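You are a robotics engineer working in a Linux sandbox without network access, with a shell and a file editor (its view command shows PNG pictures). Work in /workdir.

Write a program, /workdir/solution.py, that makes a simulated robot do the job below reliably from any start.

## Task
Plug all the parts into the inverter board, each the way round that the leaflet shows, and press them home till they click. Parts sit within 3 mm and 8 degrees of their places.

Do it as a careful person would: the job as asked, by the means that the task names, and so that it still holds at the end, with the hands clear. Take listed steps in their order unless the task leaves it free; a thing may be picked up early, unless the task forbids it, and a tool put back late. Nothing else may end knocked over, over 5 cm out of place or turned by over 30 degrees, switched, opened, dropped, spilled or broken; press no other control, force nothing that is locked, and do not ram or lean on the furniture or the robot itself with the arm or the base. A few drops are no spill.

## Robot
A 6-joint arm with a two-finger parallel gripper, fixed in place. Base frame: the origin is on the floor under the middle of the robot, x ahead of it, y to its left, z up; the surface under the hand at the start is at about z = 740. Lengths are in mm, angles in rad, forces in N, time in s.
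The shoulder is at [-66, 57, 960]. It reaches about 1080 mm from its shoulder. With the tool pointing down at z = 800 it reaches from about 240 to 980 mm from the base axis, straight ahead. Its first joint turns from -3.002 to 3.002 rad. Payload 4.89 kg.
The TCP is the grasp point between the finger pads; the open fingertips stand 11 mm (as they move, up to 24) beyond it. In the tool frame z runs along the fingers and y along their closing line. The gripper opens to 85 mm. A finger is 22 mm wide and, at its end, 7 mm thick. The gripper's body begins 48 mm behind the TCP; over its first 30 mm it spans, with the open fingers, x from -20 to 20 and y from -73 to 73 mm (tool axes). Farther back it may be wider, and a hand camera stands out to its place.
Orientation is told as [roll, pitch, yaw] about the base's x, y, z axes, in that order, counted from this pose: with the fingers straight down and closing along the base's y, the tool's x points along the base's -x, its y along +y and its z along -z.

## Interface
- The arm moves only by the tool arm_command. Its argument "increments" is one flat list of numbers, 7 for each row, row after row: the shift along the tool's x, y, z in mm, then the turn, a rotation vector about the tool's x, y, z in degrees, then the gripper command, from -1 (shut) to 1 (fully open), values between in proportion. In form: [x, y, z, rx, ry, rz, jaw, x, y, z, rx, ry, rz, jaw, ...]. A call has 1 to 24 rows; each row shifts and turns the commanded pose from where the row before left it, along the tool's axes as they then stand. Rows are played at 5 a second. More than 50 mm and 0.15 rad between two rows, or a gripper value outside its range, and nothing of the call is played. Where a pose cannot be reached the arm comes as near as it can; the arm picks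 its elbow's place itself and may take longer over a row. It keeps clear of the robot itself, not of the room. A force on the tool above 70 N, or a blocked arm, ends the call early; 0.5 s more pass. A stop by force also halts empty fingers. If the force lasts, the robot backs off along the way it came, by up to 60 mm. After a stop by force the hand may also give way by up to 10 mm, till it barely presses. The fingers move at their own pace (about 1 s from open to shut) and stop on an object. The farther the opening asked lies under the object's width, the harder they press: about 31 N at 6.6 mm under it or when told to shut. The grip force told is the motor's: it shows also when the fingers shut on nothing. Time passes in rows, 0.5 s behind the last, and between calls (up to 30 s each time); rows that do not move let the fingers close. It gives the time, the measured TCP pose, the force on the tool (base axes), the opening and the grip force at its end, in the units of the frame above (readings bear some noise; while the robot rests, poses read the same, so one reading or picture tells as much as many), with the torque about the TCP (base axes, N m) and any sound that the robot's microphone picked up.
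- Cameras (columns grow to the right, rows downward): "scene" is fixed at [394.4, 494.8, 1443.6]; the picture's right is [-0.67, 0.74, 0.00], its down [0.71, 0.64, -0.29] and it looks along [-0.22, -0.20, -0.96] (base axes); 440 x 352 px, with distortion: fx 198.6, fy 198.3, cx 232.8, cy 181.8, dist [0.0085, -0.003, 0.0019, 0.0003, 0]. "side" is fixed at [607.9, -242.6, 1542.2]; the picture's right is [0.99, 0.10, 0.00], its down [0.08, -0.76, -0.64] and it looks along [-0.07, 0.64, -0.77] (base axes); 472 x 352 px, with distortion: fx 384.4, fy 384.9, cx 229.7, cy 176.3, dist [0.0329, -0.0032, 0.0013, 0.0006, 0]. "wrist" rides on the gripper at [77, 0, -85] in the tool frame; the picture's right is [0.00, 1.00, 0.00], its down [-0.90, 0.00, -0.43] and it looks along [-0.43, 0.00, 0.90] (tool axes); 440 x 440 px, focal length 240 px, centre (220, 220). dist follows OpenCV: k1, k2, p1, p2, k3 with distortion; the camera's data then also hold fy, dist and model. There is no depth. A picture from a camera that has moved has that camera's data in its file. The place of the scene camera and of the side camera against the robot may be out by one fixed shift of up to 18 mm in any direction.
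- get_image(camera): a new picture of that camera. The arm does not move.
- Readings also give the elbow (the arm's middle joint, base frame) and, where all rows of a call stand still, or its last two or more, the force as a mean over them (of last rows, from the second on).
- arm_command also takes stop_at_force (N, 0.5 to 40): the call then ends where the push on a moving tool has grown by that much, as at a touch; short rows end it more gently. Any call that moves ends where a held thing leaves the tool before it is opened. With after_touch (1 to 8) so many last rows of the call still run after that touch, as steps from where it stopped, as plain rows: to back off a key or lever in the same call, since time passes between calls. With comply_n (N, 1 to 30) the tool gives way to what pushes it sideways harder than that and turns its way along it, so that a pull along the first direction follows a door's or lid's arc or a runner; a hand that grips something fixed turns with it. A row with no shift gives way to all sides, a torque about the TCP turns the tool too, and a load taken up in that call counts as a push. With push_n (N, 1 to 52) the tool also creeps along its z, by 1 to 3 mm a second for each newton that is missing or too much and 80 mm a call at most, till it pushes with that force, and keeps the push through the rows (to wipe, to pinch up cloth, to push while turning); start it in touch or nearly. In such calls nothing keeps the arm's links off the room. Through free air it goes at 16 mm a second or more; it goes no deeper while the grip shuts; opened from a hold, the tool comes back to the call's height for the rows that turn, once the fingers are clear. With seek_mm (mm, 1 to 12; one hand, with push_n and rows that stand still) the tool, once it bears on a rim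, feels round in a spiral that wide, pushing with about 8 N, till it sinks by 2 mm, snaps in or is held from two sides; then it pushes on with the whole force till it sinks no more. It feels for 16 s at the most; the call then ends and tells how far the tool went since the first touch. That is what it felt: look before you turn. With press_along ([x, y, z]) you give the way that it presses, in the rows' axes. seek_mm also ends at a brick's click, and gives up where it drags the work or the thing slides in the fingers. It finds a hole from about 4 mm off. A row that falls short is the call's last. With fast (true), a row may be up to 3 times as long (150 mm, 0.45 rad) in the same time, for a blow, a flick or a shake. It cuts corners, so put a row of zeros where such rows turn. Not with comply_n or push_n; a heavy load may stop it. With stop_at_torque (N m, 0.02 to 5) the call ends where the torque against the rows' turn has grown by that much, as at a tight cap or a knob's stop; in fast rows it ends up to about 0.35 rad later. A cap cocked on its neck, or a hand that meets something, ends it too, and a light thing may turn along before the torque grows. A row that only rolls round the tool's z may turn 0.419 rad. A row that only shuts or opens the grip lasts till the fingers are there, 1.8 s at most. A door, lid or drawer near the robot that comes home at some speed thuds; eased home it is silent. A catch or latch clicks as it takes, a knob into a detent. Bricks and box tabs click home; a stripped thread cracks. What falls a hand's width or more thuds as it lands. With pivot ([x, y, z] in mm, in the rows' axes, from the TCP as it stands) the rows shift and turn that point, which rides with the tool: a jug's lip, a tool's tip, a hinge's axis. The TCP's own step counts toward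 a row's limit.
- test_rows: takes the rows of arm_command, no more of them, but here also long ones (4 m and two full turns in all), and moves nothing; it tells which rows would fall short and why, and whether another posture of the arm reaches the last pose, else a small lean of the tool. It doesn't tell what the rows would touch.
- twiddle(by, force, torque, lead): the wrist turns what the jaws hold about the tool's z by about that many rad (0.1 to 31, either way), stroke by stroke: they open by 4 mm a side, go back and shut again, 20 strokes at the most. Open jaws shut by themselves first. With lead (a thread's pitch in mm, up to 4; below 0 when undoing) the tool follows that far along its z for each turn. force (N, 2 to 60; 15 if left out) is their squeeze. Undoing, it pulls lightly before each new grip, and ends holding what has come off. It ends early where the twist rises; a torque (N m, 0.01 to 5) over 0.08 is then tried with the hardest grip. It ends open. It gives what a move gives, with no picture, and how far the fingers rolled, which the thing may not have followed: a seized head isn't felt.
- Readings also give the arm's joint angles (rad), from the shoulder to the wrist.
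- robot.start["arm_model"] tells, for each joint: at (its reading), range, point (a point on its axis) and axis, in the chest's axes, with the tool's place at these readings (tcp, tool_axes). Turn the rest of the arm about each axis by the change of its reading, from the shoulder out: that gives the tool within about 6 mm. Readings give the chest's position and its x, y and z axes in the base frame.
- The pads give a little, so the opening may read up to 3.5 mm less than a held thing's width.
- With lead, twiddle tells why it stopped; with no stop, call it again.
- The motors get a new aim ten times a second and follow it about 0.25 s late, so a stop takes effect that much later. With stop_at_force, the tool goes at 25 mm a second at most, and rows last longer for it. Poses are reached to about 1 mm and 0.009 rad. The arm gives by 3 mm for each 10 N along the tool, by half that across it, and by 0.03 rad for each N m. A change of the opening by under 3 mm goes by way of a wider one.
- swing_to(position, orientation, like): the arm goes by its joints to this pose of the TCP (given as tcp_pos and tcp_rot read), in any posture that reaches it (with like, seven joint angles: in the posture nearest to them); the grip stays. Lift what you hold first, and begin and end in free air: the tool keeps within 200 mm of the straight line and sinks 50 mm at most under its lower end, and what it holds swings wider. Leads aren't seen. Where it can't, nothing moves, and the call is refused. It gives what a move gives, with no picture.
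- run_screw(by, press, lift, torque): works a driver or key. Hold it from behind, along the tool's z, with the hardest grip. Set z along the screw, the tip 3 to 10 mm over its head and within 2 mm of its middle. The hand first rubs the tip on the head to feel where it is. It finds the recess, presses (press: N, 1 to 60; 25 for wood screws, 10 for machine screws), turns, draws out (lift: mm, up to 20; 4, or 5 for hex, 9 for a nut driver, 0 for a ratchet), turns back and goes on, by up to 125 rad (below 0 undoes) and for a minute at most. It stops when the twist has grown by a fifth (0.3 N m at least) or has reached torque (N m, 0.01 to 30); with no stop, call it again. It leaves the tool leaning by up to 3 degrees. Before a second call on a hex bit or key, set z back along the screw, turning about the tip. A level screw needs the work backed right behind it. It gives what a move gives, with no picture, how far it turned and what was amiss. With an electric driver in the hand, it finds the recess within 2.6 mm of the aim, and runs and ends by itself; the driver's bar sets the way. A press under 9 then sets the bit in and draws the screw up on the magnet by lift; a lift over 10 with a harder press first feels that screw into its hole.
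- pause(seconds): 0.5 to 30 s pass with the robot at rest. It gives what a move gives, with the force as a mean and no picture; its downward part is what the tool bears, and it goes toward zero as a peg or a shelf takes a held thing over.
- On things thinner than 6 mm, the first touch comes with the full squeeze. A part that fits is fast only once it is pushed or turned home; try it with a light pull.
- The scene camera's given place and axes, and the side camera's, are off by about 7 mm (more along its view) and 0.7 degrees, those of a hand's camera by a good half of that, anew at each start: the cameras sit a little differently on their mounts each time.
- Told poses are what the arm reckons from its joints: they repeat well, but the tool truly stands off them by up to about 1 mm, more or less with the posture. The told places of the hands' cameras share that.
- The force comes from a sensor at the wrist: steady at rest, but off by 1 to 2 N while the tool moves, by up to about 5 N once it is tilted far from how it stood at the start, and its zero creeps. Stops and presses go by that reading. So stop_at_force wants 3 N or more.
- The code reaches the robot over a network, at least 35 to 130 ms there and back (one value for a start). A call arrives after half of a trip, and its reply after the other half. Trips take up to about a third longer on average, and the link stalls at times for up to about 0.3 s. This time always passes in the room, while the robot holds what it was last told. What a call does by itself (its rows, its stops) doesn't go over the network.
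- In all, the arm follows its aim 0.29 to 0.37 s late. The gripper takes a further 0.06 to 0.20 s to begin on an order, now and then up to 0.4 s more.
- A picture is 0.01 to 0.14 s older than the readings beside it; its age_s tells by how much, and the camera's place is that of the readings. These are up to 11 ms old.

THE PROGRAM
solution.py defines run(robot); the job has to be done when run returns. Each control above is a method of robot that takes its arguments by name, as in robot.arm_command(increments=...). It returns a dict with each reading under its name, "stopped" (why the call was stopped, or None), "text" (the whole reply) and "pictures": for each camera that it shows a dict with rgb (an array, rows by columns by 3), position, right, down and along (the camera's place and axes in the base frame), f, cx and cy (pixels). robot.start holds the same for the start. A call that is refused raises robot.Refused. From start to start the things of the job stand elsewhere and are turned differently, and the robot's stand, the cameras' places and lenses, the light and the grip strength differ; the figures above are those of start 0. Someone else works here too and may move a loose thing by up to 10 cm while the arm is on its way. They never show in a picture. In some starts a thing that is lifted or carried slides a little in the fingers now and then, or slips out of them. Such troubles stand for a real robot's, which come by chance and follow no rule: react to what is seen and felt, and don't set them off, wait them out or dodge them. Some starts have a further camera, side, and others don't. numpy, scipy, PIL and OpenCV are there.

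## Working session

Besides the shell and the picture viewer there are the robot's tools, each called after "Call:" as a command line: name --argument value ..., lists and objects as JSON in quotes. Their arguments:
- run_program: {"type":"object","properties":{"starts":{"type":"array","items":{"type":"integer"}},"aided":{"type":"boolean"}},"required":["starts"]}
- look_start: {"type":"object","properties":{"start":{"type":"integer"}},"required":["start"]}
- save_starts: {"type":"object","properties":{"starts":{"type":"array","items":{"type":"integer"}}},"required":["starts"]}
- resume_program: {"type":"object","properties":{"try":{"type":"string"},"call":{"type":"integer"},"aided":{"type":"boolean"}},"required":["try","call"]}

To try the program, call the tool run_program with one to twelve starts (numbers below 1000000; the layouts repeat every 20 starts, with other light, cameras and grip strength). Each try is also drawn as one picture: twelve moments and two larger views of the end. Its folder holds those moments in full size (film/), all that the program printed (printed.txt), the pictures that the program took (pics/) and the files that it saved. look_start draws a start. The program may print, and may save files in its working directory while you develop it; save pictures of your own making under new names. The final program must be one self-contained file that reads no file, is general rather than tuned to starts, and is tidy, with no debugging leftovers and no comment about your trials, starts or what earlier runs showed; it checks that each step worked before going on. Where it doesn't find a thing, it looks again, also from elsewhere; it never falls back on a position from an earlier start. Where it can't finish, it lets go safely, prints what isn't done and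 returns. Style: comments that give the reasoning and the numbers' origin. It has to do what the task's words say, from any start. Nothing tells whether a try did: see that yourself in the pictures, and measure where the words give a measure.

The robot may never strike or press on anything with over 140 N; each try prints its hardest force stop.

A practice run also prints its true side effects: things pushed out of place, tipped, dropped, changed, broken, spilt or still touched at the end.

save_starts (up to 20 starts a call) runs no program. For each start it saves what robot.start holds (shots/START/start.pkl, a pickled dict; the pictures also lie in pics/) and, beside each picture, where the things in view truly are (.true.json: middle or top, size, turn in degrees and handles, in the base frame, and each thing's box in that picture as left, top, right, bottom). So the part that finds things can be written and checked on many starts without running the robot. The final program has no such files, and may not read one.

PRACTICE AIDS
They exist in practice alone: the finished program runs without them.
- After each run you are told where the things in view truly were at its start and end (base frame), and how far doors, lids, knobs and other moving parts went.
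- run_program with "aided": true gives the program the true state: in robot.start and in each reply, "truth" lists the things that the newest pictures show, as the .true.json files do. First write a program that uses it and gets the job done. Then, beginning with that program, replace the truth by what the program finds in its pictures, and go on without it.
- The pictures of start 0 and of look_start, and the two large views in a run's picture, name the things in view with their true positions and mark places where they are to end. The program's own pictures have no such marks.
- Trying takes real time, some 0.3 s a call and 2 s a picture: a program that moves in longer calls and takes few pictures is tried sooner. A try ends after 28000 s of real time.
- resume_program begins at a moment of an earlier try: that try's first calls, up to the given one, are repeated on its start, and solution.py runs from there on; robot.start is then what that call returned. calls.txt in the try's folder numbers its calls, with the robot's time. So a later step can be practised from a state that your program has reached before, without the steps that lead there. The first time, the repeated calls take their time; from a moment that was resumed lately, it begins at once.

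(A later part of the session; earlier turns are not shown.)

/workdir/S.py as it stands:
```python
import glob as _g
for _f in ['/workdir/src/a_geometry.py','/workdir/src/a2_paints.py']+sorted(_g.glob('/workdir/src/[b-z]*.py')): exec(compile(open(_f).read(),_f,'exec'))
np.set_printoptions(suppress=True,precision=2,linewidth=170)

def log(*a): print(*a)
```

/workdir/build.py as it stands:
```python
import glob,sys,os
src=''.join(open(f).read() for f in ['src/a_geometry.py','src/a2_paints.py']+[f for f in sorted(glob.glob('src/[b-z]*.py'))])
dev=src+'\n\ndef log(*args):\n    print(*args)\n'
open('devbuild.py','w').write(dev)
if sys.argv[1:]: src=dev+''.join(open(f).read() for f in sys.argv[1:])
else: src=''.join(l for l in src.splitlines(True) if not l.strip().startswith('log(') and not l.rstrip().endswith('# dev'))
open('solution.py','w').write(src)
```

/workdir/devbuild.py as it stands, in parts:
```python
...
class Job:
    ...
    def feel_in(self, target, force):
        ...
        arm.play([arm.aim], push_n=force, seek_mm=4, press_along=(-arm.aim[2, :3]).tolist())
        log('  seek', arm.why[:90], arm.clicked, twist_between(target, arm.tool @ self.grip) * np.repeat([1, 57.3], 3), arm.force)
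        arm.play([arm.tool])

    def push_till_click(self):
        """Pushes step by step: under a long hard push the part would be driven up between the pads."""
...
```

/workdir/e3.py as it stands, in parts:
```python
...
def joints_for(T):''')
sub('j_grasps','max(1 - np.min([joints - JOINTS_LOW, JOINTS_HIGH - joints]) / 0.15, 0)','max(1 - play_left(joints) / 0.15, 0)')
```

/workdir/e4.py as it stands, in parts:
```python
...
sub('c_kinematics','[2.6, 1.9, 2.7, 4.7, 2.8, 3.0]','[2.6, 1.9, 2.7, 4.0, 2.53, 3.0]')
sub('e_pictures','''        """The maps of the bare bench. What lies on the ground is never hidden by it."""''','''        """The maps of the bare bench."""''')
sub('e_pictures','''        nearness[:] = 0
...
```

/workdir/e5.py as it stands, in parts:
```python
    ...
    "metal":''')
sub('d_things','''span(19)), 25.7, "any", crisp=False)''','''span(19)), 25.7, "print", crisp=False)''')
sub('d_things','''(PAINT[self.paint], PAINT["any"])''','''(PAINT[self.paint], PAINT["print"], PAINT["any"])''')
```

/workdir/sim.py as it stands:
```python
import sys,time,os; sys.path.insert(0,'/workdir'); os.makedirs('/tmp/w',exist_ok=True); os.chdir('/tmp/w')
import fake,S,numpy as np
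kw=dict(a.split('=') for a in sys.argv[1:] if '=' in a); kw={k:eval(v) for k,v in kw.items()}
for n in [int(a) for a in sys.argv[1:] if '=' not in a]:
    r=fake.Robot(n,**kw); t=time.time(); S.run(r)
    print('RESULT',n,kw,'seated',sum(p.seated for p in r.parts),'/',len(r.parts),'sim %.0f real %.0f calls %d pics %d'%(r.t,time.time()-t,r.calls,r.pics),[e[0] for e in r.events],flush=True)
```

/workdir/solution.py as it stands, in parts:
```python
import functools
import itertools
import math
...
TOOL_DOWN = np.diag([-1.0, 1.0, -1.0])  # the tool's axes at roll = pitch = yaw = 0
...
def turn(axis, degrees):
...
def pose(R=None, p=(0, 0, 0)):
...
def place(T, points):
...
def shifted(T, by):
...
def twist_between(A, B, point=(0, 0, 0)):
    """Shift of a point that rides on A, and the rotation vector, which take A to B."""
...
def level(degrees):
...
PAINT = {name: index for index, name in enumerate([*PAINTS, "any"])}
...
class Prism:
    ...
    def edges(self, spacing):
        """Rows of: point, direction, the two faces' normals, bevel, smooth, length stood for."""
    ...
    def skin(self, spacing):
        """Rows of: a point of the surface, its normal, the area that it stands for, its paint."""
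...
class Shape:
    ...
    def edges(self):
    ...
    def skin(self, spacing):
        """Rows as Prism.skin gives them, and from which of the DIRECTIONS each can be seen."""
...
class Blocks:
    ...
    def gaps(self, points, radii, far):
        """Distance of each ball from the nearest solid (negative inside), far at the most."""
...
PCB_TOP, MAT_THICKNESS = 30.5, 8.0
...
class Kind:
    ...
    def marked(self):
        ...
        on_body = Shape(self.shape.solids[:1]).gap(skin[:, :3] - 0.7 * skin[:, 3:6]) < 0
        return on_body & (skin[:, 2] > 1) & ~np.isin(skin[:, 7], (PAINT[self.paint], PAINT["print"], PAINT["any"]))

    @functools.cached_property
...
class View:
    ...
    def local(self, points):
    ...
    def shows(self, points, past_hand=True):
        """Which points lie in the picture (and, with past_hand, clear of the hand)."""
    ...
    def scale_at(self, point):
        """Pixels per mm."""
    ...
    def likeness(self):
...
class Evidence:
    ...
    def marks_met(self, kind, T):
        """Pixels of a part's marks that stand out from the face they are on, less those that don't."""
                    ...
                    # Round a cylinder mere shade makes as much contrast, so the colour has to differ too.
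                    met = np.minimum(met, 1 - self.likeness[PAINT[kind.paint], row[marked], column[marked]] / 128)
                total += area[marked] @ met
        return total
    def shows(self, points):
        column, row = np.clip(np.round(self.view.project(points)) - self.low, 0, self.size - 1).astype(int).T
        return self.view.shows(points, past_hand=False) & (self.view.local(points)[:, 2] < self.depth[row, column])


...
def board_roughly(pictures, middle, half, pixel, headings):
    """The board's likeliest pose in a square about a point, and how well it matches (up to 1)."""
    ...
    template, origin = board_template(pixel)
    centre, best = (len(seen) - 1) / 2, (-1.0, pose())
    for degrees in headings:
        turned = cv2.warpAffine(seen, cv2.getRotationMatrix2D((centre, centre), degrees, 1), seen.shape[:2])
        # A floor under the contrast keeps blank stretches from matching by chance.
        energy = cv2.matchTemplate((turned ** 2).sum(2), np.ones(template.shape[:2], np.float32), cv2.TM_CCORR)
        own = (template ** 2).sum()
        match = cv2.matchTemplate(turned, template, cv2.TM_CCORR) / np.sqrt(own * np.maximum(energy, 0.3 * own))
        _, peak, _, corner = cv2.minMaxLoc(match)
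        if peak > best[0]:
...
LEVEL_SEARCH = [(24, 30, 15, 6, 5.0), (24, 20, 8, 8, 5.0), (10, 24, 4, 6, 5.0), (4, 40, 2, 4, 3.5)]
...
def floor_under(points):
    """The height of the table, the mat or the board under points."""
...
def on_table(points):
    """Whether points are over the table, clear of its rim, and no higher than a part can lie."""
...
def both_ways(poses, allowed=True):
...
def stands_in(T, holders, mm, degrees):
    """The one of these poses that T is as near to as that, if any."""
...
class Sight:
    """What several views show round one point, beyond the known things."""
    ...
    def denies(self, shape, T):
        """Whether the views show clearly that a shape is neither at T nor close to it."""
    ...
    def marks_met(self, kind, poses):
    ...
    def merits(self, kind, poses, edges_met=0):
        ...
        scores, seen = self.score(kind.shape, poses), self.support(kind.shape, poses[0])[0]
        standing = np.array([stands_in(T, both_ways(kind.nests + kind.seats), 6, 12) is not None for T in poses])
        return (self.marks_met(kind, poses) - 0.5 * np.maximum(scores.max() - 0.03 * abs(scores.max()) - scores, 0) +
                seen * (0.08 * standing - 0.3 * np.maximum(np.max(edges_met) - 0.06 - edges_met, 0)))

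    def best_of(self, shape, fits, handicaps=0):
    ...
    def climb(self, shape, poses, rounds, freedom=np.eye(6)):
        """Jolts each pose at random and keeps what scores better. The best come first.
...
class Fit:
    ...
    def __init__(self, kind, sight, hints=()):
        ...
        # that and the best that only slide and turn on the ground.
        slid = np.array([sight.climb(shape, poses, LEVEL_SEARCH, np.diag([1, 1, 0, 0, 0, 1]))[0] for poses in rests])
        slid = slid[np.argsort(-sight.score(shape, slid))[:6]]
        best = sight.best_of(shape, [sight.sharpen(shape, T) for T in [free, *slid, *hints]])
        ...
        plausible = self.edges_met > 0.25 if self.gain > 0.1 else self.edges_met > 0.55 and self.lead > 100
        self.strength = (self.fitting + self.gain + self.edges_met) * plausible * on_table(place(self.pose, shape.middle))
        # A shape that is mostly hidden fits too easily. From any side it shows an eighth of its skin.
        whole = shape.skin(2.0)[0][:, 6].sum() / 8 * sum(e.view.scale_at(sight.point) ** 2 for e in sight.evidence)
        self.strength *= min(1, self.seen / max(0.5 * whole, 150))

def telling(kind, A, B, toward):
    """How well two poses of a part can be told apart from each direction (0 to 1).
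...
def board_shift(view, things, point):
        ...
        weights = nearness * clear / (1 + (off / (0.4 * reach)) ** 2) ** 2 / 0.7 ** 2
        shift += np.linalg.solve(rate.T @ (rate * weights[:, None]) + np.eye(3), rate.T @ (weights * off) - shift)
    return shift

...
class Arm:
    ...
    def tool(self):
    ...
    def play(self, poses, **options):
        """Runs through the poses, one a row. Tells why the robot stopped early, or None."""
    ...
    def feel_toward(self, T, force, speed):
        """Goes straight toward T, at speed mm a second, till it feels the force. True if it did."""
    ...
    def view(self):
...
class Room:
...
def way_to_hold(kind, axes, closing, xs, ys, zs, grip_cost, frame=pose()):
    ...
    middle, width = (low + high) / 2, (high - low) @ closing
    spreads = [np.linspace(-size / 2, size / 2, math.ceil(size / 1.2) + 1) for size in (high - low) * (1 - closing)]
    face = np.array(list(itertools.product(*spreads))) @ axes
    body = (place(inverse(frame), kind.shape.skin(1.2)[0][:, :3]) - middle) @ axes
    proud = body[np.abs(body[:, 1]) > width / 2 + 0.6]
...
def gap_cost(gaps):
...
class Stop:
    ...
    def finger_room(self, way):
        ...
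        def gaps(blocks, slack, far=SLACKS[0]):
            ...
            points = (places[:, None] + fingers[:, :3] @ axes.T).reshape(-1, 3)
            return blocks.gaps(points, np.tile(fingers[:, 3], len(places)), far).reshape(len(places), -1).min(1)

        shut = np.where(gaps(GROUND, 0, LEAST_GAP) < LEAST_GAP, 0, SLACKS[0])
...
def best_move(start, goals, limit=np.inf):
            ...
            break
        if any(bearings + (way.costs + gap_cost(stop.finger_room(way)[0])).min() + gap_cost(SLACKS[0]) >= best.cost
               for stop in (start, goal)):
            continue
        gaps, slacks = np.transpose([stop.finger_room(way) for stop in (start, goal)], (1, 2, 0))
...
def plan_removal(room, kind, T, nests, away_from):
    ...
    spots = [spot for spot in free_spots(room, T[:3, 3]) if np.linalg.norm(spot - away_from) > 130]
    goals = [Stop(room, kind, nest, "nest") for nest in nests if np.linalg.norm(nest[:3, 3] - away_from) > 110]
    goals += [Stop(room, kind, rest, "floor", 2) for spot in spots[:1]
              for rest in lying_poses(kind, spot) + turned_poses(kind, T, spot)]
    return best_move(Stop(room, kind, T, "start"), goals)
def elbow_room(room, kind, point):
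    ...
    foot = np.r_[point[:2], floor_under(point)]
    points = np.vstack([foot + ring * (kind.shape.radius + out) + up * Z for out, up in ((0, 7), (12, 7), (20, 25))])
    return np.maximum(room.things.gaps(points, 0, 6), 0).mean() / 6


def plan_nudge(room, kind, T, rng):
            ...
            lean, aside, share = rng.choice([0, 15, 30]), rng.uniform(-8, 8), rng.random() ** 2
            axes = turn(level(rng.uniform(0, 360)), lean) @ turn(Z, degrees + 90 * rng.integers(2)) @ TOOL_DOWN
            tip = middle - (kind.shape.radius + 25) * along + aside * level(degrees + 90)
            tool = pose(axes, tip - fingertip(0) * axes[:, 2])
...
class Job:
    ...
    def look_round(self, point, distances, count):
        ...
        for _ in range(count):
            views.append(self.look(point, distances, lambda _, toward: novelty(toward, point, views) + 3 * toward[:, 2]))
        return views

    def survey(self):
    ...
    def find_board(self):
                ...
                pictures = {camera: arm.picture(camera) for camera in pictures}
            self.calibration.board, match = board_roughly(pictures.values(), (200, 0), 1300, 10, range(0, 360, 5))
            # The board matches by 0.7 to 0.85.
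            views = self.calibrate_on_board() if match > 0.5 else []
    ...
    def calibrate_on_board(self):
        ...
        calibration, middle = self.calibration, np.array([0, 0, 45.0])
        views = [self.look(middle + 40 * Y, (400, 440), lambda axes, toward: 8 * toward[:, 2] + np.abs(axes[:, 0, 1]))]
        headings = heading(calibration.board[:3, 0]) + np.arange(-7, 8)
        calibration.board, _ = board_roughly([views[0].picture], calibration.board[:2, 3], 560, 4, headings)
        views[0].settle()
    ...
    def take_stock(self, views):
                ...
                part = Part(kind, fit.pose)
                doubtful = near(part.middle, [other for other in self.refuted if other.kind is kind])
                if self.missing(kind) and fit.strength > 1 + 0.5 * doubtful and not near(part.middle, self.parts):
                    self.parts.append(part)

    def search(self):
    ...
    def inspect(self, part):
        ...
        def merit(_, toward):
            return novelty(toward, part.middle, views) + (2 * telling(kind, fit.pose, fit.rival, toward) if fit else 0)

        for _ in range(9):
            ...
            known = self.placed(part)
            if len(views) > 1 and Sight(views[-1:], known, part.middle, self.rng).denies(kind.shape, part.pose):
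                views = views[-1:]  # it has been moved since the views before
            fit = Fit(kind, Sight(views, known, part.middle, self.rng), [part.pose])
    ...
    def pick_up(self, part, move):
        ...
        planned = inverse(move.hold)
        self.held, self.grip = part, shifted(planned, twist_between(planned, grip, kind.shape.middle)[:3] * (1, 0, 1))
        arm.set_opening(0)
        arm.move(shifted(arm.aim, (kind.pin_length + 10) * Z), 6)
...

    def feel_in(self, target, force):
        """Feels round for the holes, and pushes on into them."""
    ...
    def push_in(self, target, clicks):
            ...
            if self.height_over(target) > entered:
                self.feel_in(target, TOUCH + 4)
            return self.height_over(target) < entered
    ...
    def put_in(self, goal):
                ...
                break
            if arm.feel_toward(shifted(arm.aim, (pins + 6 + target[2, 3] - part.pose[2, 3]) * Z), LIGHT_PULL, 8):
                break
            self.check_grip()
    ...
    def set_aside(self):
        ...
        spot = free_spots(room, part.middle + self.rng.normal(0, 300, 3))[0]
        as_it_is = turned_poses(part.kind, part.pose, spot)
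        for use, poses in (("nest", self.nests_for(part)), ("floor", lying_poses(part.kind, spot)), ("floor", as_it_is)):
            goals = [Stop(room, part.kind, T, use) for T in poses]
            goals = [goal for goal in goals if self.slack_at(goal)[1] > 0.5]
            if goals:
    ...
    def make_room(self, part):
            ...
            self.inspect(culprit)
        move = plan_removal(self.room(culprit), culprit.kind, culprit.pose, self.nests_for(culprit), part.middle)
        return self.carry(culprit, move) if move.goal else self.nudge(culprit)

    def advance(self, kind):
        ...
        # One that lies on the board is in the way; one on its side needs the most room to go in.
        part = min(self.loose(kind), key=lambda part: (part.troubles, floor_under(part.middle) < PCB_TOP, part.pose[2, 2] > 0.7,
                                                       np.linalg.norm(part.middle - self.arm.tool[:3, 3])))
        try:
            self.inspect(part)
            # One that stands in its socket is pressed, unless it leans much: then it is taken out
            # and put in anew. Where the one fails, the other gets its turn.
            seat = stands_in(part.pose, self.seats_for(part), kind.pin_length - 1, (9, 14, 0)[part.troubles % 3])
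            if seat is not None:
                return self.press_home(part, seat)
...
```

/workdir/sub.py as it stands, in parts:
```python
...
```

```bash
cd /workdir && cp -r src /tmp/src_before_tidy && python3 - <<'E'
from sub import sub
sub('a_geometry','''import functools
import itertools''','''"""Plugs the loose parts into the inverter board.

The program knows the kit as shapes, and finds all places in pictures:

1. It finds the board from afar, then calibrates the wrist camera on the board's edges.
2. It surveys the table and fits each kind's shape wherever its colour shows.
3. Kind by kind, in the leaflet's order, it takes close views of a part to tell which way round
   it lies, and chooses a hold that suits both that place and the socket. A part that can't go
   there in one move is first stood in a nest, laid down anew or nudged free.
4. Over the socket it looks how the part sits in the hand, lines it up, feels for the holes and
   pushes till it hears the click.
5. Last it looks over the whole board.

A step that fails raises Trouble: the hand is emptied safely, and the program looks again.
"""

import functools
import itertools''')
sub('d_things','''        return on_body & (skin[:, 2] > 1) & ~np.isin(skin[:, 7], (PAINT[self.paint], PAINT["print"], PAINT["any"]))
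''','''        plain = np.isin(skin[:, 7], (PAINT[self.paint], PAINT["print"], PAINT["any"]))
        return on_body & (skin[:, 2] > 1) & ~plain
''')
sub('e_pictures','''                    met = np.minimum(met, 1 - self.likeness[PAINT[kind.paint], row[marked], column[marked]] / 128)
''','''                    like_body = self.likeness[PAINT[kind.paint], row[marked], column[marked]] / 255
                    met = np.minimum(met, 1 - 2 * like_body)
''')
sub('e_pictures','''        return self.view.shows(points, past_hand=False) & (self.view.local(points)[:, 2] < self.depth[row, column])
''','''        in_front = self.view.local(points)[:, 2] < self.depth[row, column]
        return self.view.shows(points, past_hand=False) & in_front
''')
sub('f_board','''    centre, best = (len(seen) - 1) / 2, (-1.0, pose())
''','''    window, own = np.ones(template.shape[:2], np.float32), (template ** 2).sum()
    centre, best = (len(seen) - 1) / 2, (-1.0, pose())
''')
sub('f_board','''        energy = cv2.matchTemplate((turned ** 2).sum(2), np.ones(template.shape[:2], np.float32), cv2.TM_CCORR)
        own = (template ** 2).sum()
        match = cv2.matchTemplate(turned, template, cv2.TM_CCORR) / np.sqrt(own * np.maximum(energy, 0.3 * own))
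''','''        energy = np.maximum(cv2.matchTemplate((turned ** 2).sum(2), window, cv2.TM_CCORR), 0.3 * own)
        match = cv2.matchTemplate(turned, template, cv2.TM_CCORR) / np.sqrt(own * energy)
''')
sub('g_parts','''        standing = np.array([stands_in(T, both_ways(kind.nests + kind.seats), 6, 12) is not None for T in poses])
        return (self.marks_met(kind, poses) - 0.5 * np.maximum(scores.max() - 0.03 * abs(scores.max()) - scores, 0) +
                seen * (0.08 * standing - 0.3 * np.maximum(np.max(edges_met) - 0.06 - edges_met, 0)))
''','''        holders = both_ways(kind.nests + kind.seats)
        standing = np.array([stands_in(T, holders, 6, 12) is not None for T in poses])
        lower_score = np.maximum(scores.max() - 0.03 * abs(scores.max()) - scores, 0)
        fewer_edges = np.maximum(np.max(edges_met) - 0.06 - edges_met, 0)
        return self.marks_met(kind, poses) - 0.5 * lower_score + seen * (0.08 * standing - 0.3 * fewer_edges)
''')
sub('g_parts','''        slid = np.array([sight.climb(shape, poses, LEVEL_SEARCH, np.diag([1, 1, 0, 0, 0, 1]))[0] for poses in rests])
''','''        on_ground = np.diag([1, 1, 0, 0, 0, 1])
        slid = np.array([sight.climb(shape, poses, LEVEL_SEARCH, on_ground)[0] for poses in rests])
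''')
sub('g_parts','''        self.strength = (self.fitting + self.gain + self.edges_met) * plausible * on_table(place(self.pose, shape.middle))
''','''        plausible = plausible and on_table(place(self.pose, shape.middle))
        self.strength = (self.fitting + self.gain + self.edges_met) * plausible
''')
sub('g_parts','''        whole = shape.skin(2.0)[0][:, 6].sum() / 8 * sum(e.view.scale_at(sight.point) ** 2 for e in sight.evidence)
''','''        pixels_per_area = sum(e.view.scale_at(sight.point) ** 2 for e in sight.evidence)
        whole = shape.skin(2.0)[0][:, 6].sum() / 8 * pixels_per_area
''')
sub('g_parts','''        shift += np.linalg.solve(rate.T @ (rate * weights[:, None]) + np.eye(3), rate.T @ (weights * off) - shift)
''','''        normal, pull = rate.T @ (rate * weights[:, None]) + np.eye(3), rate.T @ (weights * off) - shift
        shift += np.linalg.solve(normal, pull)
''')
sub('j_grasps','''    spreads = [np.linspace(-size / 2, size / 2, math.ceil(size / 1.2) + 1) for size in (high - low) * (1 - closing)]
''','''    spreads = [np.linspace(-size / 2, size / 2, math.ceil(size / 1.2) + 1)
               for size in (high - low) * (1 - closing)]
''')
sub('j_grasps','''            return blocks.gaps(points, np.tile(fingers[:, 3], len(places)), far).reshape(len(places), -1).min(1)
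''','''            radii = np.tile(fingers[:, 3], len(places))
            return blocks.gaps(points, radii, far).reshape(len(places), -1).min(1)
''')
sub('j_grasps','''        if any(bearings + (way.costs + gap_cost(stop.finger_room(way)[0])).min() + gap_cost(SLACKS[0]) >= best.cost
               for stop in (start, goal)):
''','''        budget = best.cost - bearings - gap_cost(SLACKS[0])
        if any((way.costs + gap_cost(stop.finger_room(way)[0])).min() >= budget for stop in (start, goal)):
''')
sub('j_grasps','''    goals = [Stop(room, kind, nest, "nest") for nest in nests if np.linalg.norm(nest[:3, 3] - away_from) > 110]
''','''    goals = [Stop(room, kind, nest, "nest") for nest in nests
             if np.linalg.norm(nest[:3, 3] - away_from) > 110]
''')
sub('j_grasps','''    points = np.vstack([foot + ring * (kind.shape.radius + out) + up * Z for out, up in ((0, 7), (12, 7), (20, 25))])
''','''    points = np.vstack([foot + ring * (kind.shape.radius + out) + up * Z
                        for out, up in ((0, 7), (12, 7), (20, 25))])
''')
sub('j_grasps','''            axes = turn(level(rng.uniform(0, 360)), lean) @ turn(Z, degrees + 90 * rng.integers(2)) @ TOOL_DOWN
''','''            tilt = turn(level(rng.uniform(0, 360)), lean)
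            axes = tilt @ turn(Z, degrees + 90 * rng.integers(2)) @ TOOL_DOWN
''')
sub('k_job','''            views.append(self.look(point, distances, lambda _, toward: novelty(toward, point, views) + 3 * toward[:, 2]))
''','''            views.append(self.look(point, distances,
                                   lambda _, toward: novelty(toward, point, views) + 3 * toward[:, 2]))
''')
sub('k_job','''            self.calibration.board, match = board_roughly(pictures.values(), (200, 0), 1300, 10, range(0, 360, 5))
''','''            # The square that is searched takes in all that the arm reaches.
            board, match = board_roughly(pictures.values(), (200, 0), 1300, 10, range(0, 360, 5))
            self.calibration.board = board
''')
sub('k_job','''        views = [self.look(middle + 40 * Y, (400, 440), lambda axes, toward: 8 * toward[:, 2] + np.abs(axes[:, 0, 1]))]
''','''        views = [self.look(middle + 40 * Y, (400, 440),
                           lambda axes, toward: 8 * toward[:, 2] + np.abs(axes[:, 0, 1]))]
''')
sub('k_job','''                doubtful = near(part.middle, [other for other in self.refuted if other.kind is kind])
                if self.missing(kind) and fit.strength > 1 + 0.5 * doubtful and not near(part.middle, self.parts):
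''','''                doubtful = near(part.middle, [other for other in self.refuted if other.kind is kind])
                convincing = fit.strength > (1.5 if doubtful else 1)
                if self.missing(kind) and convincing and not near(part.middle, self.parts):
''')
sub('k_job','''            return novelty(toward, part.middle, views) + (2 * telling(kind, fit.pose, fit.rival, toward) if fit else 0)
''','''            decisive = telling(kind, fit.pose, fit.rival, toward) if fit else 0
            return novelty(toward, part.middle, views) + 2 * decisive
''')
sub('k_job','''            if len(views) > 1 and Sight(views[-1:], known, part.middle, self.rng).denies(kind.shape, part.pose):
''','''            if views[1:] and Sight(views[-1:], known, part.middle, self.rng).denies(kind.shape, part.pose):
''')
sub('k_job','''        self.held, self.grip = part, shifted(planned, twist_between(planned, grip, kind.shape.middle)[:3] * (1, 0, 1))
''','''        off = twist_between(planned, grip, kind.shape.middle)[:3] * (1, 0, 1)
        self.held, self.grip = part, shifted(planned, off)
''')
sub('k_job','''            if arm.feel_toward(shifted(arm.aim, (pins + 6 + target[2, 3] - part.pose[2, 3]) * Z), LIGHT_PULL, 8):
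''','''            out = (pins + 6 + target[2, 3] - part.pose[2, 3]) * Z
            if arm.feel_toward(shifted(arm.aim, out), LIGHT_PULL, 8):
''')
sub('k_job','''        as_it_is = turned_poses(part.kind, part.pose, spot)
        for use, poses in (("nest", self.nests_for(part)), ("floor", lying_poses(part.kind, spot)), ("floor", as_it_is)):
''','''        for use, poses in (("nest", self.nests_for(part)), ("floor", lying_poses(part.kind, spot)),
                           ("floor", turned_poses(part.kind, part.pose, spot))):
''')
sub('k_job','''        move = plan_removal(self.room(culprit), culprit.kind, culprit.pose, self.nests_for(culprit), part.middle)
''','''        nests = self.nests_for(culprit)
        move = plan_removal(self.room(culprit), culprit.kind, culprit.pose, nests, part.middle)
''')
sub('k_job','''        part = min(self.loose(kind), key=lambda part: (part.troubles, floor_under(part.middle) < PCB_TOP, part.pose[2, 2] > 0.7,
                                                       np.linalg.norm(part.middle - self.arm.tool[:3, 3])))
''','''        part = min(self.loose(kind),
                   key=lambda part: (part.troubles, floor_under(part.middle) < PCB_TOP, part.pose[2, 2] > 0.7,
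                                     np.linalg.norm(part.middle - self.arm.tool[:3, 3])))
''')
sub('k_job','''            seat = stands_in(part.pose, self.seats_for(part), kind.pin_length - 1, (9, 14, 0)[part.troubles % 3])
''','''            most_lean = (9, 14, 0)[part.troubles % 3]
            seat = stands_in(part.pose, self.seats_for(part), kind.pin_length - 1, most_lean)
''')
sub('k_job','def feel_in(self, target, force):','def feel_in(self, force):')
sub('k_job',"arm.clicked, twist_between(target, arm.tool @ self.grip) * np.repeat([1, 57.3], 3), arm.force)\n        arm.play([arm.tool])\n\n    def push_till","arm.clicked, (arm.tool @ self.grip)[:3, 3], arm.force)\n        arm.play([arm.tool])\n\n    def push_till")
sub('k_job','self.feel_in(target, ','self.feel_in(',0)
E
python3 build.py; awk 'length>110' solution.py; python3 -c "import solution"; grep -h "RESULT\|Error\|again" /tmp/s/e.txt /tmp/s/o.txt | cut -c1-200
```

```text
RESULT 0 {} seated 15 / 15 sim 718 real 121 calls 369 pics 116 []
RESULT 2 {} seated 15 / 15 sim 658 real 99 calls 334 pics 105 []
RESULT 5 {} seated 15 / 15 sim 669 real 118 calls 351 pics 111 []
RESULT 7 {} seated 15 / 15 sim 768 real 140 calls 386 pics 129 []
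```

```bash
sleep 420; grep -h "RESULT\|Error\|again" /tmp/s/e.txt /tmp/s/o.txt | cut -c1-200
```

```text
RESULT 0 {} seated 15 / 15 sim 718 real 121 calls 369 pics 116 []
RESULT 2 {} seated 15 / 15 sim 658 real 99 calls 334 pics 105 []
RESULT 4 {} seated 15 / 15 sim 746 real 171 calls 390 pics 122 []
ring choke: the ring choke could not be lined up; looking again.
RESULT 6 {} seated 15 / 15 sim 801 real 114 calls 416 pics 130 []
RESULT 8 {} seated 15 / 15 sim 675 real 102 calls 338 pics 107 []
fuse: the arm was stopped (force); looking again.
RESULT 10 {} seated 15 / 15 sim 666 real 106 calls 353 pics 110 ['COLLISION']
RESULT 5 {} seated 15 / 15 sim 669 real 118 calls 351 pics 111 []
RESULT 7 {} seated 15 / 15 sim 768 real 140 calls 386 pics 129 []
RESULT 13 {} seated 15 / 15 sim 683 real 104 calls 357 pics 111 []
RESULT 15 {} seated 15 / 15 sim 730 real 109 calls 373 pics 116 []
RESULT 1 {} seated 15 / 15 sim 762 real 105 calls 379 pics 116 []
RESULT 3 {} seated 15 / 15 sim 758 real 105 calls 380 pics 118 []
```

```bash
grep -B16 -A3 "fuse: the arm was stopped" /tmp/s/e.txt | cut -c1-220; grep -B22 "could not be lined" /tmp/s/e.txt | cut -c1-200; grep -n "COLLISION" /workdir/fake.py | cut -c1-260
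```

```text
  width 25.799999237065197 25.8 [0. 0. 0.]
    held [-0.05  0.01 -0.27  0.08 -0.2  -0.06] [3728.15    0.95    0.18]
    held [ 0.03 -0.01 -0.03  0.07  0.11  0.06] [3727.37    0.97    0.02]
  lined up shift [0.03 0.03 0.15] off [-0.08 -0.09 -0.04 -0.07  0.11 -0.06] aim-tool [ 0.    0.04 -0.07]
  before touch [ 0.14  0.07 11.65 -0.    0.   -0.  ]
  touch True False [ 0.06 -0.14  1.34 -0.    0.   -0.  ] [0. 0. 0.]
  pushed True -0.12301921332698385 [0. 0. 0.]
fuse 475
  fit 1 [-198.77   74.36    5.04] [ 0.02  1.   -0.02] dbt,lead,str [ 1.21 71.81  2.39]
  fit 2 [-198.65   74.65    4.56] [ 0.01  1.   -0.01] dbt,lead,str [  0.26 290.83   2.43]
  fit 3 [-198.66   74.64    4.58] [ 0.01  1.   -0.01] dbt,lead,str [  0.21 477.63   2.46]
  plan floor [-105.5  167.6    4.3] 22.1 28.8 [6. 6.] lean [29. 30.]
  last look [-0.02  0.04  0.18 -0.01  0.06 -0.14] [0.82 1.   0.65]
  at part False [0.1  0.05 0.15]
  width 28.799999237060756 28.8 [0. 0. 0.]
      [sim] COLLISION load
fuse: the arm was stopped (force); looking again.
    held [-0.31 -0.01  0.17 -0.06  0.58  0.09] [2840.78    1.      0.66]
  laid [-0.01  0.07  0.1 ]
fuse 512
  pushed True -0.11501609522190392 [0. 0. 0.]
ring choke 361
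  fit 1 [413.82  39.33   3.6 ] [ 0.01 -1.    0.  ] dbt,lead,str [  0.65 786.2    2.59]
  fit 2 [414.32  38.72   1.92] [ 0.   -1.   -0.01] dbt,lead,str [   0.19 1172.63    2.54]
  fit 3 [414.34  38.71   1.91] [-0. -1. -0.] dbt,lead,str [   0.14 2113.26    2.52]
  plan seat [95. 55. 39.] 10.7 38.0 [6. 6.] lean [30. 61.]
  last look [ 0.28 -0.22  0.29 -0.08  0.04  0.08] [0.76 0.96 0.7 ]
  at part False [ 0.17 -0.18  0.02]
  width 35.7016716003417 38.0 [0. 0. 0.]
    held [ 1.1   0.02 -1.35 -0.12 -0.26  0.08] [4099.28    0.94    0.69]
  touched early 3.8528265823162204
    held [ 0.59 -0.05 -0.67 -0.08  0.02 -0.01] [4161.69    0.92    0.68]
  lined up shift [-0.01  0.03 -0.01] off [ 0.23 -0.42  5.8  -0.01 -0.05 -0.07] aim-tool [ 0.12 -0.04 -0.11]
  touched early 4.838324579698048
    held [ 0.5   0.17 -0.57 -0.07  0.3  -0.16] [4205.35    0.92    0.67]
  lined up shift [-0.    0.    0.02] off [ 0.39 -0.24  6.62  0.29 -0.19 -0.08] aim-tool [-0.05 -0.01 -0.08]
  touched early 5.3213025159927785
    held [ 0.2  -0.06 -0.26 -0.1   0.14 -0.12] [4224.34    0.91    0.66]
  lined up shift [-0.03  0.02  0.03] off [ 0.27 -0.19  6.71  0.23 -0.23 -0.1 ] aim-tool [-0.03 -0.08 -0.06]
  touched early 5.817985690568394
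    held [ 0.04 -0.03 -0.05 -0.03  0.02 -0.05] [4228.82    0.92    0.66]
  lined up shift [-0.03 -0.02  0.05] off [ 0.15 -0.    6.97  0.16 -0.18 -0.07] aim-tool [-0.06  0.09 -0.1 ]
ring choke: the ring choke could not be lined up; looking again.
127:                    elif not stop_at_force: s.ev('COLLISION',b)
```

```bash
cd /workdir && sed -n 58,185p fake.py | cut -c1-240; grep -A16 "could not be lined" /tmp/s/e.txt | cut -c1-200
```

```text
    def __init__(s,n,seed=0,slip=0.0,slide=0.0,mover=0.0,shuffle=False):
        s.rng=np.random.default_rng(1000*seed+n); s.start=pickle.load(open(f'/workdir/shots/{n%20}/start.pkl','rb'))
        o,y,_=lay.board(n%20); s.B=pose(turn(Z,y),(*o,747)); s.parts=layout(n%20,s.rng,s.B,shuffle)
        s.T=inverse(s.B)@pose(Rotation.from_euler('xyz',s.start['tcp_rot']).as_matrix()@TOOL_DOWN,s.start['tcp_pos']); s.cmd=s.T.copy()
        s.err=twisted(pose(),s.rng.normal(size=6)*[1.5,1.5,3,.004,.004,.004],np.zeros(3)); s.w=85.; s.held=None; s.t=0; s.calls=s.pics=0; s.events=[]; s.slip,s.slide,s.mover=slip,slide,mover; s.images=[]
    def ev(s,*a): s.events.append(a); print('      [sim]',*a)
    def get_image(s,camera):
        s.pics+=1
        if camera!='wrist': return {'pictures':{camera:s.start['pictures'][camera]}}
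        h,tp=s.w/2,fingertip(s.w); fing=Shape([box((-11,11),sorted((g*h,g*(h+7.5))),(tp-50,tp),'black') for g in (1,-1)])
        rgb=render([(BOARD,pose()),(Shape(MAT_SHAPE.prisms[:1]),pose()),(TABLE_SHAPE,pose()),BENCH[-1],(fing,s.T)]+[(p.kind.shape,p.T) for p in s.parts],s.T@MOUNT@s.err); C=s.B@s.T@MOUNT; s.images=s.images[-11:]+[rgb]
        return {'pictures':{'wrist':dict(rgb=rgb,position=C[:3,3],right=C[:3,0],down=C[:3,1],along=C[:3,2],f=240.3,cx=220,cy=220)},'truth':[dict(name=p.kind.name,centre=tuple(place(s.B@p.T,p.kind.shape.middle))) for p in s.parts]}
    def hole(s,p,T):
        for H in p.kind.seats+p.kind.nests:
            for V in [H]+[H@pose(turn(Z,180))]*p.kind.reversible:
                d=place(inverse(V),place(T,(0,0,-p.kind.pin_length)))
                if np.hypot(*d[:2])<2 and d[2]<1 and apart(T,V)[1]<8: return V,any(H is q for q in p.kind.seats)
        return None,False
    def blocked(s,T):
        others=[(p.kind.shape,p.T) for p in s.parts if p is not s.held]
        hb=hand_balls(round(s.w)); g=Blocks(BENCH+others).gaps(place(T,hb[:,:3]),hb[:,3],5)
        if g.min()<-0.6: return f'hand ball {g.argmin()} at {place(T,hb[g.argmin(),:3]).round()}'
        if s.held:
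            P=T@s.G; H,seat=s.hole(s.held,P)
            if H is not None: return 'bottom' if P[2,3]<H[2,3] else None
            g=Blocks(BENCH+others).gaps(place(P,s.held.kind.shape.corners),0,5).min()
            if g<-0.3 and P[2,3]<s.held.T[2,3]+1e-6-0.05 or g<-2.5: return 'load'
    def release(s):
        p,s.held=s.held,None; H,_=s.hole(p,p.T)
        if H is not None:
            if not p.seated: p.T=shifted(H,Z*(max(p.T[2,3]-H[2,3],0) if _ else 0))
        else:
            T=settle(p.kind,p.T[:3,:3],place(p.T,p.kind.shape.middle)); d=apart(T,p.T,p.kind.shape.middle); p.T=T
            if d[0]>4 or d[1]>12: s.ev('fell',p.kind.name,np.round(d))
    def close(s,want):
        if s.held:
            if want>s.w+1: s.release(); s.w=want
            return
        if want<s.w:
            for p in s.parts:
                P=place(inverse(s.T)@p.T,p.kind.shape.skin(1.0)[0][:,:3]); tp=fingertip(max(want+8,0)); P=P[(abs(P[:,0])<11)&(P[:,2]<tp)&(P[:,2]>tp-37)&(abs(P[:,1])<s.w/2+1)]
                if len(P)>3 and np.ptp(P[:,1])>want:
                    G=inverse(s.T)@p.T; a=G[1,:3]; i=abs(a).argmax(); u=unit(a*[1,1,0]) if p.kind.round and i<2 else np.eye(3)[i]*np.sign(a[i]); v=G[:3,:3]@u; m=P.mean(0)
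                    if np.linalg.norm(np.cross(v,Y))>1e-6: C=twisted(pose(),np.r_[0,0,0,unit(np.cross(v,Y))*np.arccos(min(v[1],1))],m); G=C@G; P=place(C,P)
                    s.G=shifted(G,-Y*(P[:,1].max()+P[:,1].min())/2+s.rng.normal(0,.3,3)*[1,0,1]); s.w=np.ptp(P[:,1]); s.held=p; p.T=s.T@s.G; return
        s.w=want
    def arm_command(s,increments,stop_at_force=None,push_n=None,seek_mm=None,press_along=None,**k):
        rows=np.reshape(increments,(-1,7)); assert 1<=len(rows)<=24; s.calls+=1; stopped=None; heard={}; s.t+=0.6
        if np.linalg.norm(rows[:,:3],axis=1).max()>50 or np.linalg.norm(rows[:,3:6],axis=1).max()>8.59 or abs(rows[:,6]).max()>1: raise s.Refused('row too long')
        if seek_mm and s.held:
            H=min(s.held.kind.seats+s.held.kind.nests,key=lambda H:apart(H,s.held.T)[0]); d=(H[:3,3]-s.held.T[:3,3])*[1,1,0]
            if np.linalg.norm(d)<seek_mm: s.T=shifted(s.T,d); s.cmd=s.T.copy(); s.held.T=s.T@s.G
        if push_n:
            d=np.array(press_along if press_along is not None else Z)*3; rows=np.tile([*d,0,0,0,rows[0,6]],(8,1)); stop_at_force=push_n
        for r in rows:
            s.t+=0.2; s.close(42.5*(r[6]+1)); A=s.T; s.cmd=s.cmd@pose(Rotation.from_rotvec(np.radians(r[3:6])).as_matrix(),r[:3])
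            lim=S.JOINTS_LOW.copy(),S.JOINTS_HIGH.copy(); S.JOINTS_LOW-=.1; S.JOINTS_HIGH+=.1; q=joints_for(s.B@s.cmd); S.JOINTS_LOW[:],S.JOINTS_HIGH[:]=lim
            if q is None: s.ev('UNREACHABLE'); stopped='fell short'; s.cmd=s.T.copy(); break
            L=apart(A,s.cmd)[0]; n=1 if L>15 else int(L/0.5)+1
            for i in range(n):
                T=between(A,s.cmd,(i+1)/n); b=s.blocked(T)
                if b and b.startswith('hand') and stop_at_force and stop_at_force>12 and not s.held:
                    for p in s.parts:
                        H,seat=s.hole(p,p.T)
                        if seat and not p.seated and apart(p.T,T)[0]<80: p.T=H; p.seated=True; heard={'heard':'snap'}; b=s.blocked(T)
                if b and (stop_at_force or b!='bottom'):
                    if b=='bottom':
                        H,seat=s.hole(s.held,s.T@s.G)
                        if seat and stop_at_force>12 and not s.held.seated: s.held.seated=True; s.held.T=H; heard={'heard':'snap'}
                    elif not stop_at_force: s.ev('COLLISION',b)
                    elif b!='load': s.ev('touch',b)
                    stopped='the force on the tool changed by as much as was asked' if stop_at_force else 'force'; break
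                s.T=T
                if s.held and s.held.seated and apart(s.held.T,s.T@s.G)[0]>4: s.held.seated=False; s.ev('PULLED OUT')
                if s.held and not s.held.seated: s.held.T=s.T@s.G
            if not stopped and s.held and L>15:
                if s.rng.random()<s.slide: s.G=twisted(s.G,s.rng.normal(size=6)*[2,0,2,0,.1,0],Z*10); s.held.T=s.T@s.G; s.ev('slide')
                if s.rng.random()<s.slip:
                    p,s.held=s.held,None; m=place(p.T,p.kind.shape.middle); bl=Blocks(BENCH+[(o.kind.shape,o.T) for o in s.parts if o is not p])
                    for i in range(999):
                        p.T=settle(p.kind,Rotation.random(random_state=s.rng).as_matrix(),m+s.rng.normal(0,15+i,3))
                        if bl.gaps(place(p.T,p.kind.shape.skin(2.0)[0][:,:3])+0.2*Z,0,5).min()>0: break
                    s.w=42.5*(r[6]+1); stopped='the held thing left the tool'; s.ev('slip',p.kind.name,p.T[:,3][:3].round(),p.T[2,:3].round(1))
            if not s.held and L>5 and s.rng.random()<s.mover:
                p=min((p for p in s.parts),key=lambda p:apart(p.T,s.T)[0]+999*(s.hole(p,p.T)[0] is not None))
                if s.hole(p,p.T)[0] is None and 90<apart(p.T,s.T)[0]<250:
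                    bl=Blocks(BENCH+[(o.kind.shape,o.T) for o in s.parts if o is not p])
                    for i in range(99):
                        T=resting(p.kind.shape,turn(Z,s.rng.normal(0,20))@p.T[:3,:3],place(p.T,p.kind.shape.middle)+level(s.rng.uniform(0,360))*s.rng.uniform(20,100))
                        if T[2,3]<30 and np.linalg.norm((s.B@T)[:2,3])<1050 and bl.gaps(place(T,p.kind.shape.skin(2.0)[0][:,:3])+5*Z,0,9).min()>4: p.T=T; s.ev('moved',p.kind.name,T[:3,3].round()); break
            if stopped: s.cmd=s.T.copy(); break
        W=s.B@s.T
        return dict(stopped=None if push_n else stopped,text='',t=s.t,tcp_pos=list(W[:3,3]+s.rng.normal(0,.1,3)),tcp_rot=list(Rotation.from_matrix(W[:3,:3]@TOOL_DOWN).as_euler('xyz')),ft_force=[0,0,0],gripper_width=s.w,grasp_force=31 if s.h
ring choke: the ring choke could not be lined up; looking again.
    held [ 0.01  0.03 -0.    0.01  0.02 -0.09] [4228.92    0.93    0.62]
  touched early 5.573065313269515
    held [ 0.04 -0.   -0.04 -0.02  0.05 -0.06] [4231.72    0.94    0.61]
  lined up shift [-0.02  0.1  -0.07] off [ 0.16 -0.22  6.84  0.12 -0.13 -0.03] aim-tool [ 0.03 -0.01 -0.13]
  touched early 6.148114922788665
    held [-0.09  0.09  0.11  0.07 -0.04 -0.02] [4222.65    0.94    0.61]
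  lined up shift [-0.    0.08 -0.06] off [ 0.09 -0.01  6.85  0.06 -0.06  0.05] aim-tool [-0.07 -0.03  0.12]
  touched early 5.7616554160488445
    held [ 0.02 -0.08 -0.03 -0.05 -0.04  0.02] [4226.87    0.94    0.61]
  lined up shift [ 0.06  0.06 -0.01] off [-0.03  0.02  6.87  0.01 -0.07 -0.03] aim-tool [ 0.03  0.06 -0.1 ]
  touched early 6.2485429138396285
    held [ 0.03 -0.01 -0.05 -0.03  0.04 -0.03] [4230.25    0.94    0.61]
  lined up shift [ 0.02  0.05 -0.03] off [ 0.04 -0.02  7.08  0.06 -0.09 -0.02] aim-tool [ 0.02 -0.13  0.19]
    held [-0.12  0.02  0.13 -0.08  0.01 -0.02] [4217.19    0.93    0.58]
  laid [0.12 0.12 1.7 ]
ring choke 442
```

```bash
cd /workdir && sleep 200; grep -h "RESULT\|Error" /tmp/s/e.txt /tmp/s/o.txt | cut -c1-120 | tail -14; pkill -f sim.py; python3 build.py rec.py
```

```text
RESULT 4 {} seated 15 / 15 sim 746 real 171 calls 390 pics 122 []
RESULT 6 {} seated 15 / 15 sim 801 real 114 calls 416 pics 130 []
RESULT 8 {} seated 15 / 15 sim 675 real 102 calls 338 pics 107 []
RESULT 10 {} seated 15 / 15 sim 666 real 106 calls 353 pics 110 ['COLLISION']
RESULT 12 {} seated 15 / 15 sim 774 real 111 calls 386 pics 121 []
RESULT 14 {} seated 15 / 15 sim 766 real 113 calls 378 pics 117 []
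RESULT 5 {} seated 15 / 15 sim 669 real 118 calls 351 pics 111 []
RESULT 7 {} seated 15 / 15 sim 768 real 140 calls 386 pics 129 []
RESULT 13 {} seated 15 / 15 sim 683 real 104 calls 357 pics 111 []
RESULT 15 {} seated 15 / 15 sim 730 real 109 calls 373 pics 116 []
RESULT 1 {} seated 15 / 15 sim 762 real 105 calls 379 pics 116 []
RESULT 3 {} seated 15 / 15 sim 758 real 105 calls 380 pics 118 []
RESULT 9 {} seated 15 / 15 sim 706 real 102 calls 365 pics 116 []
RESULT 11 {} seated 15 / 15 sim 673 real 106 calls 352 pics 112 []
```

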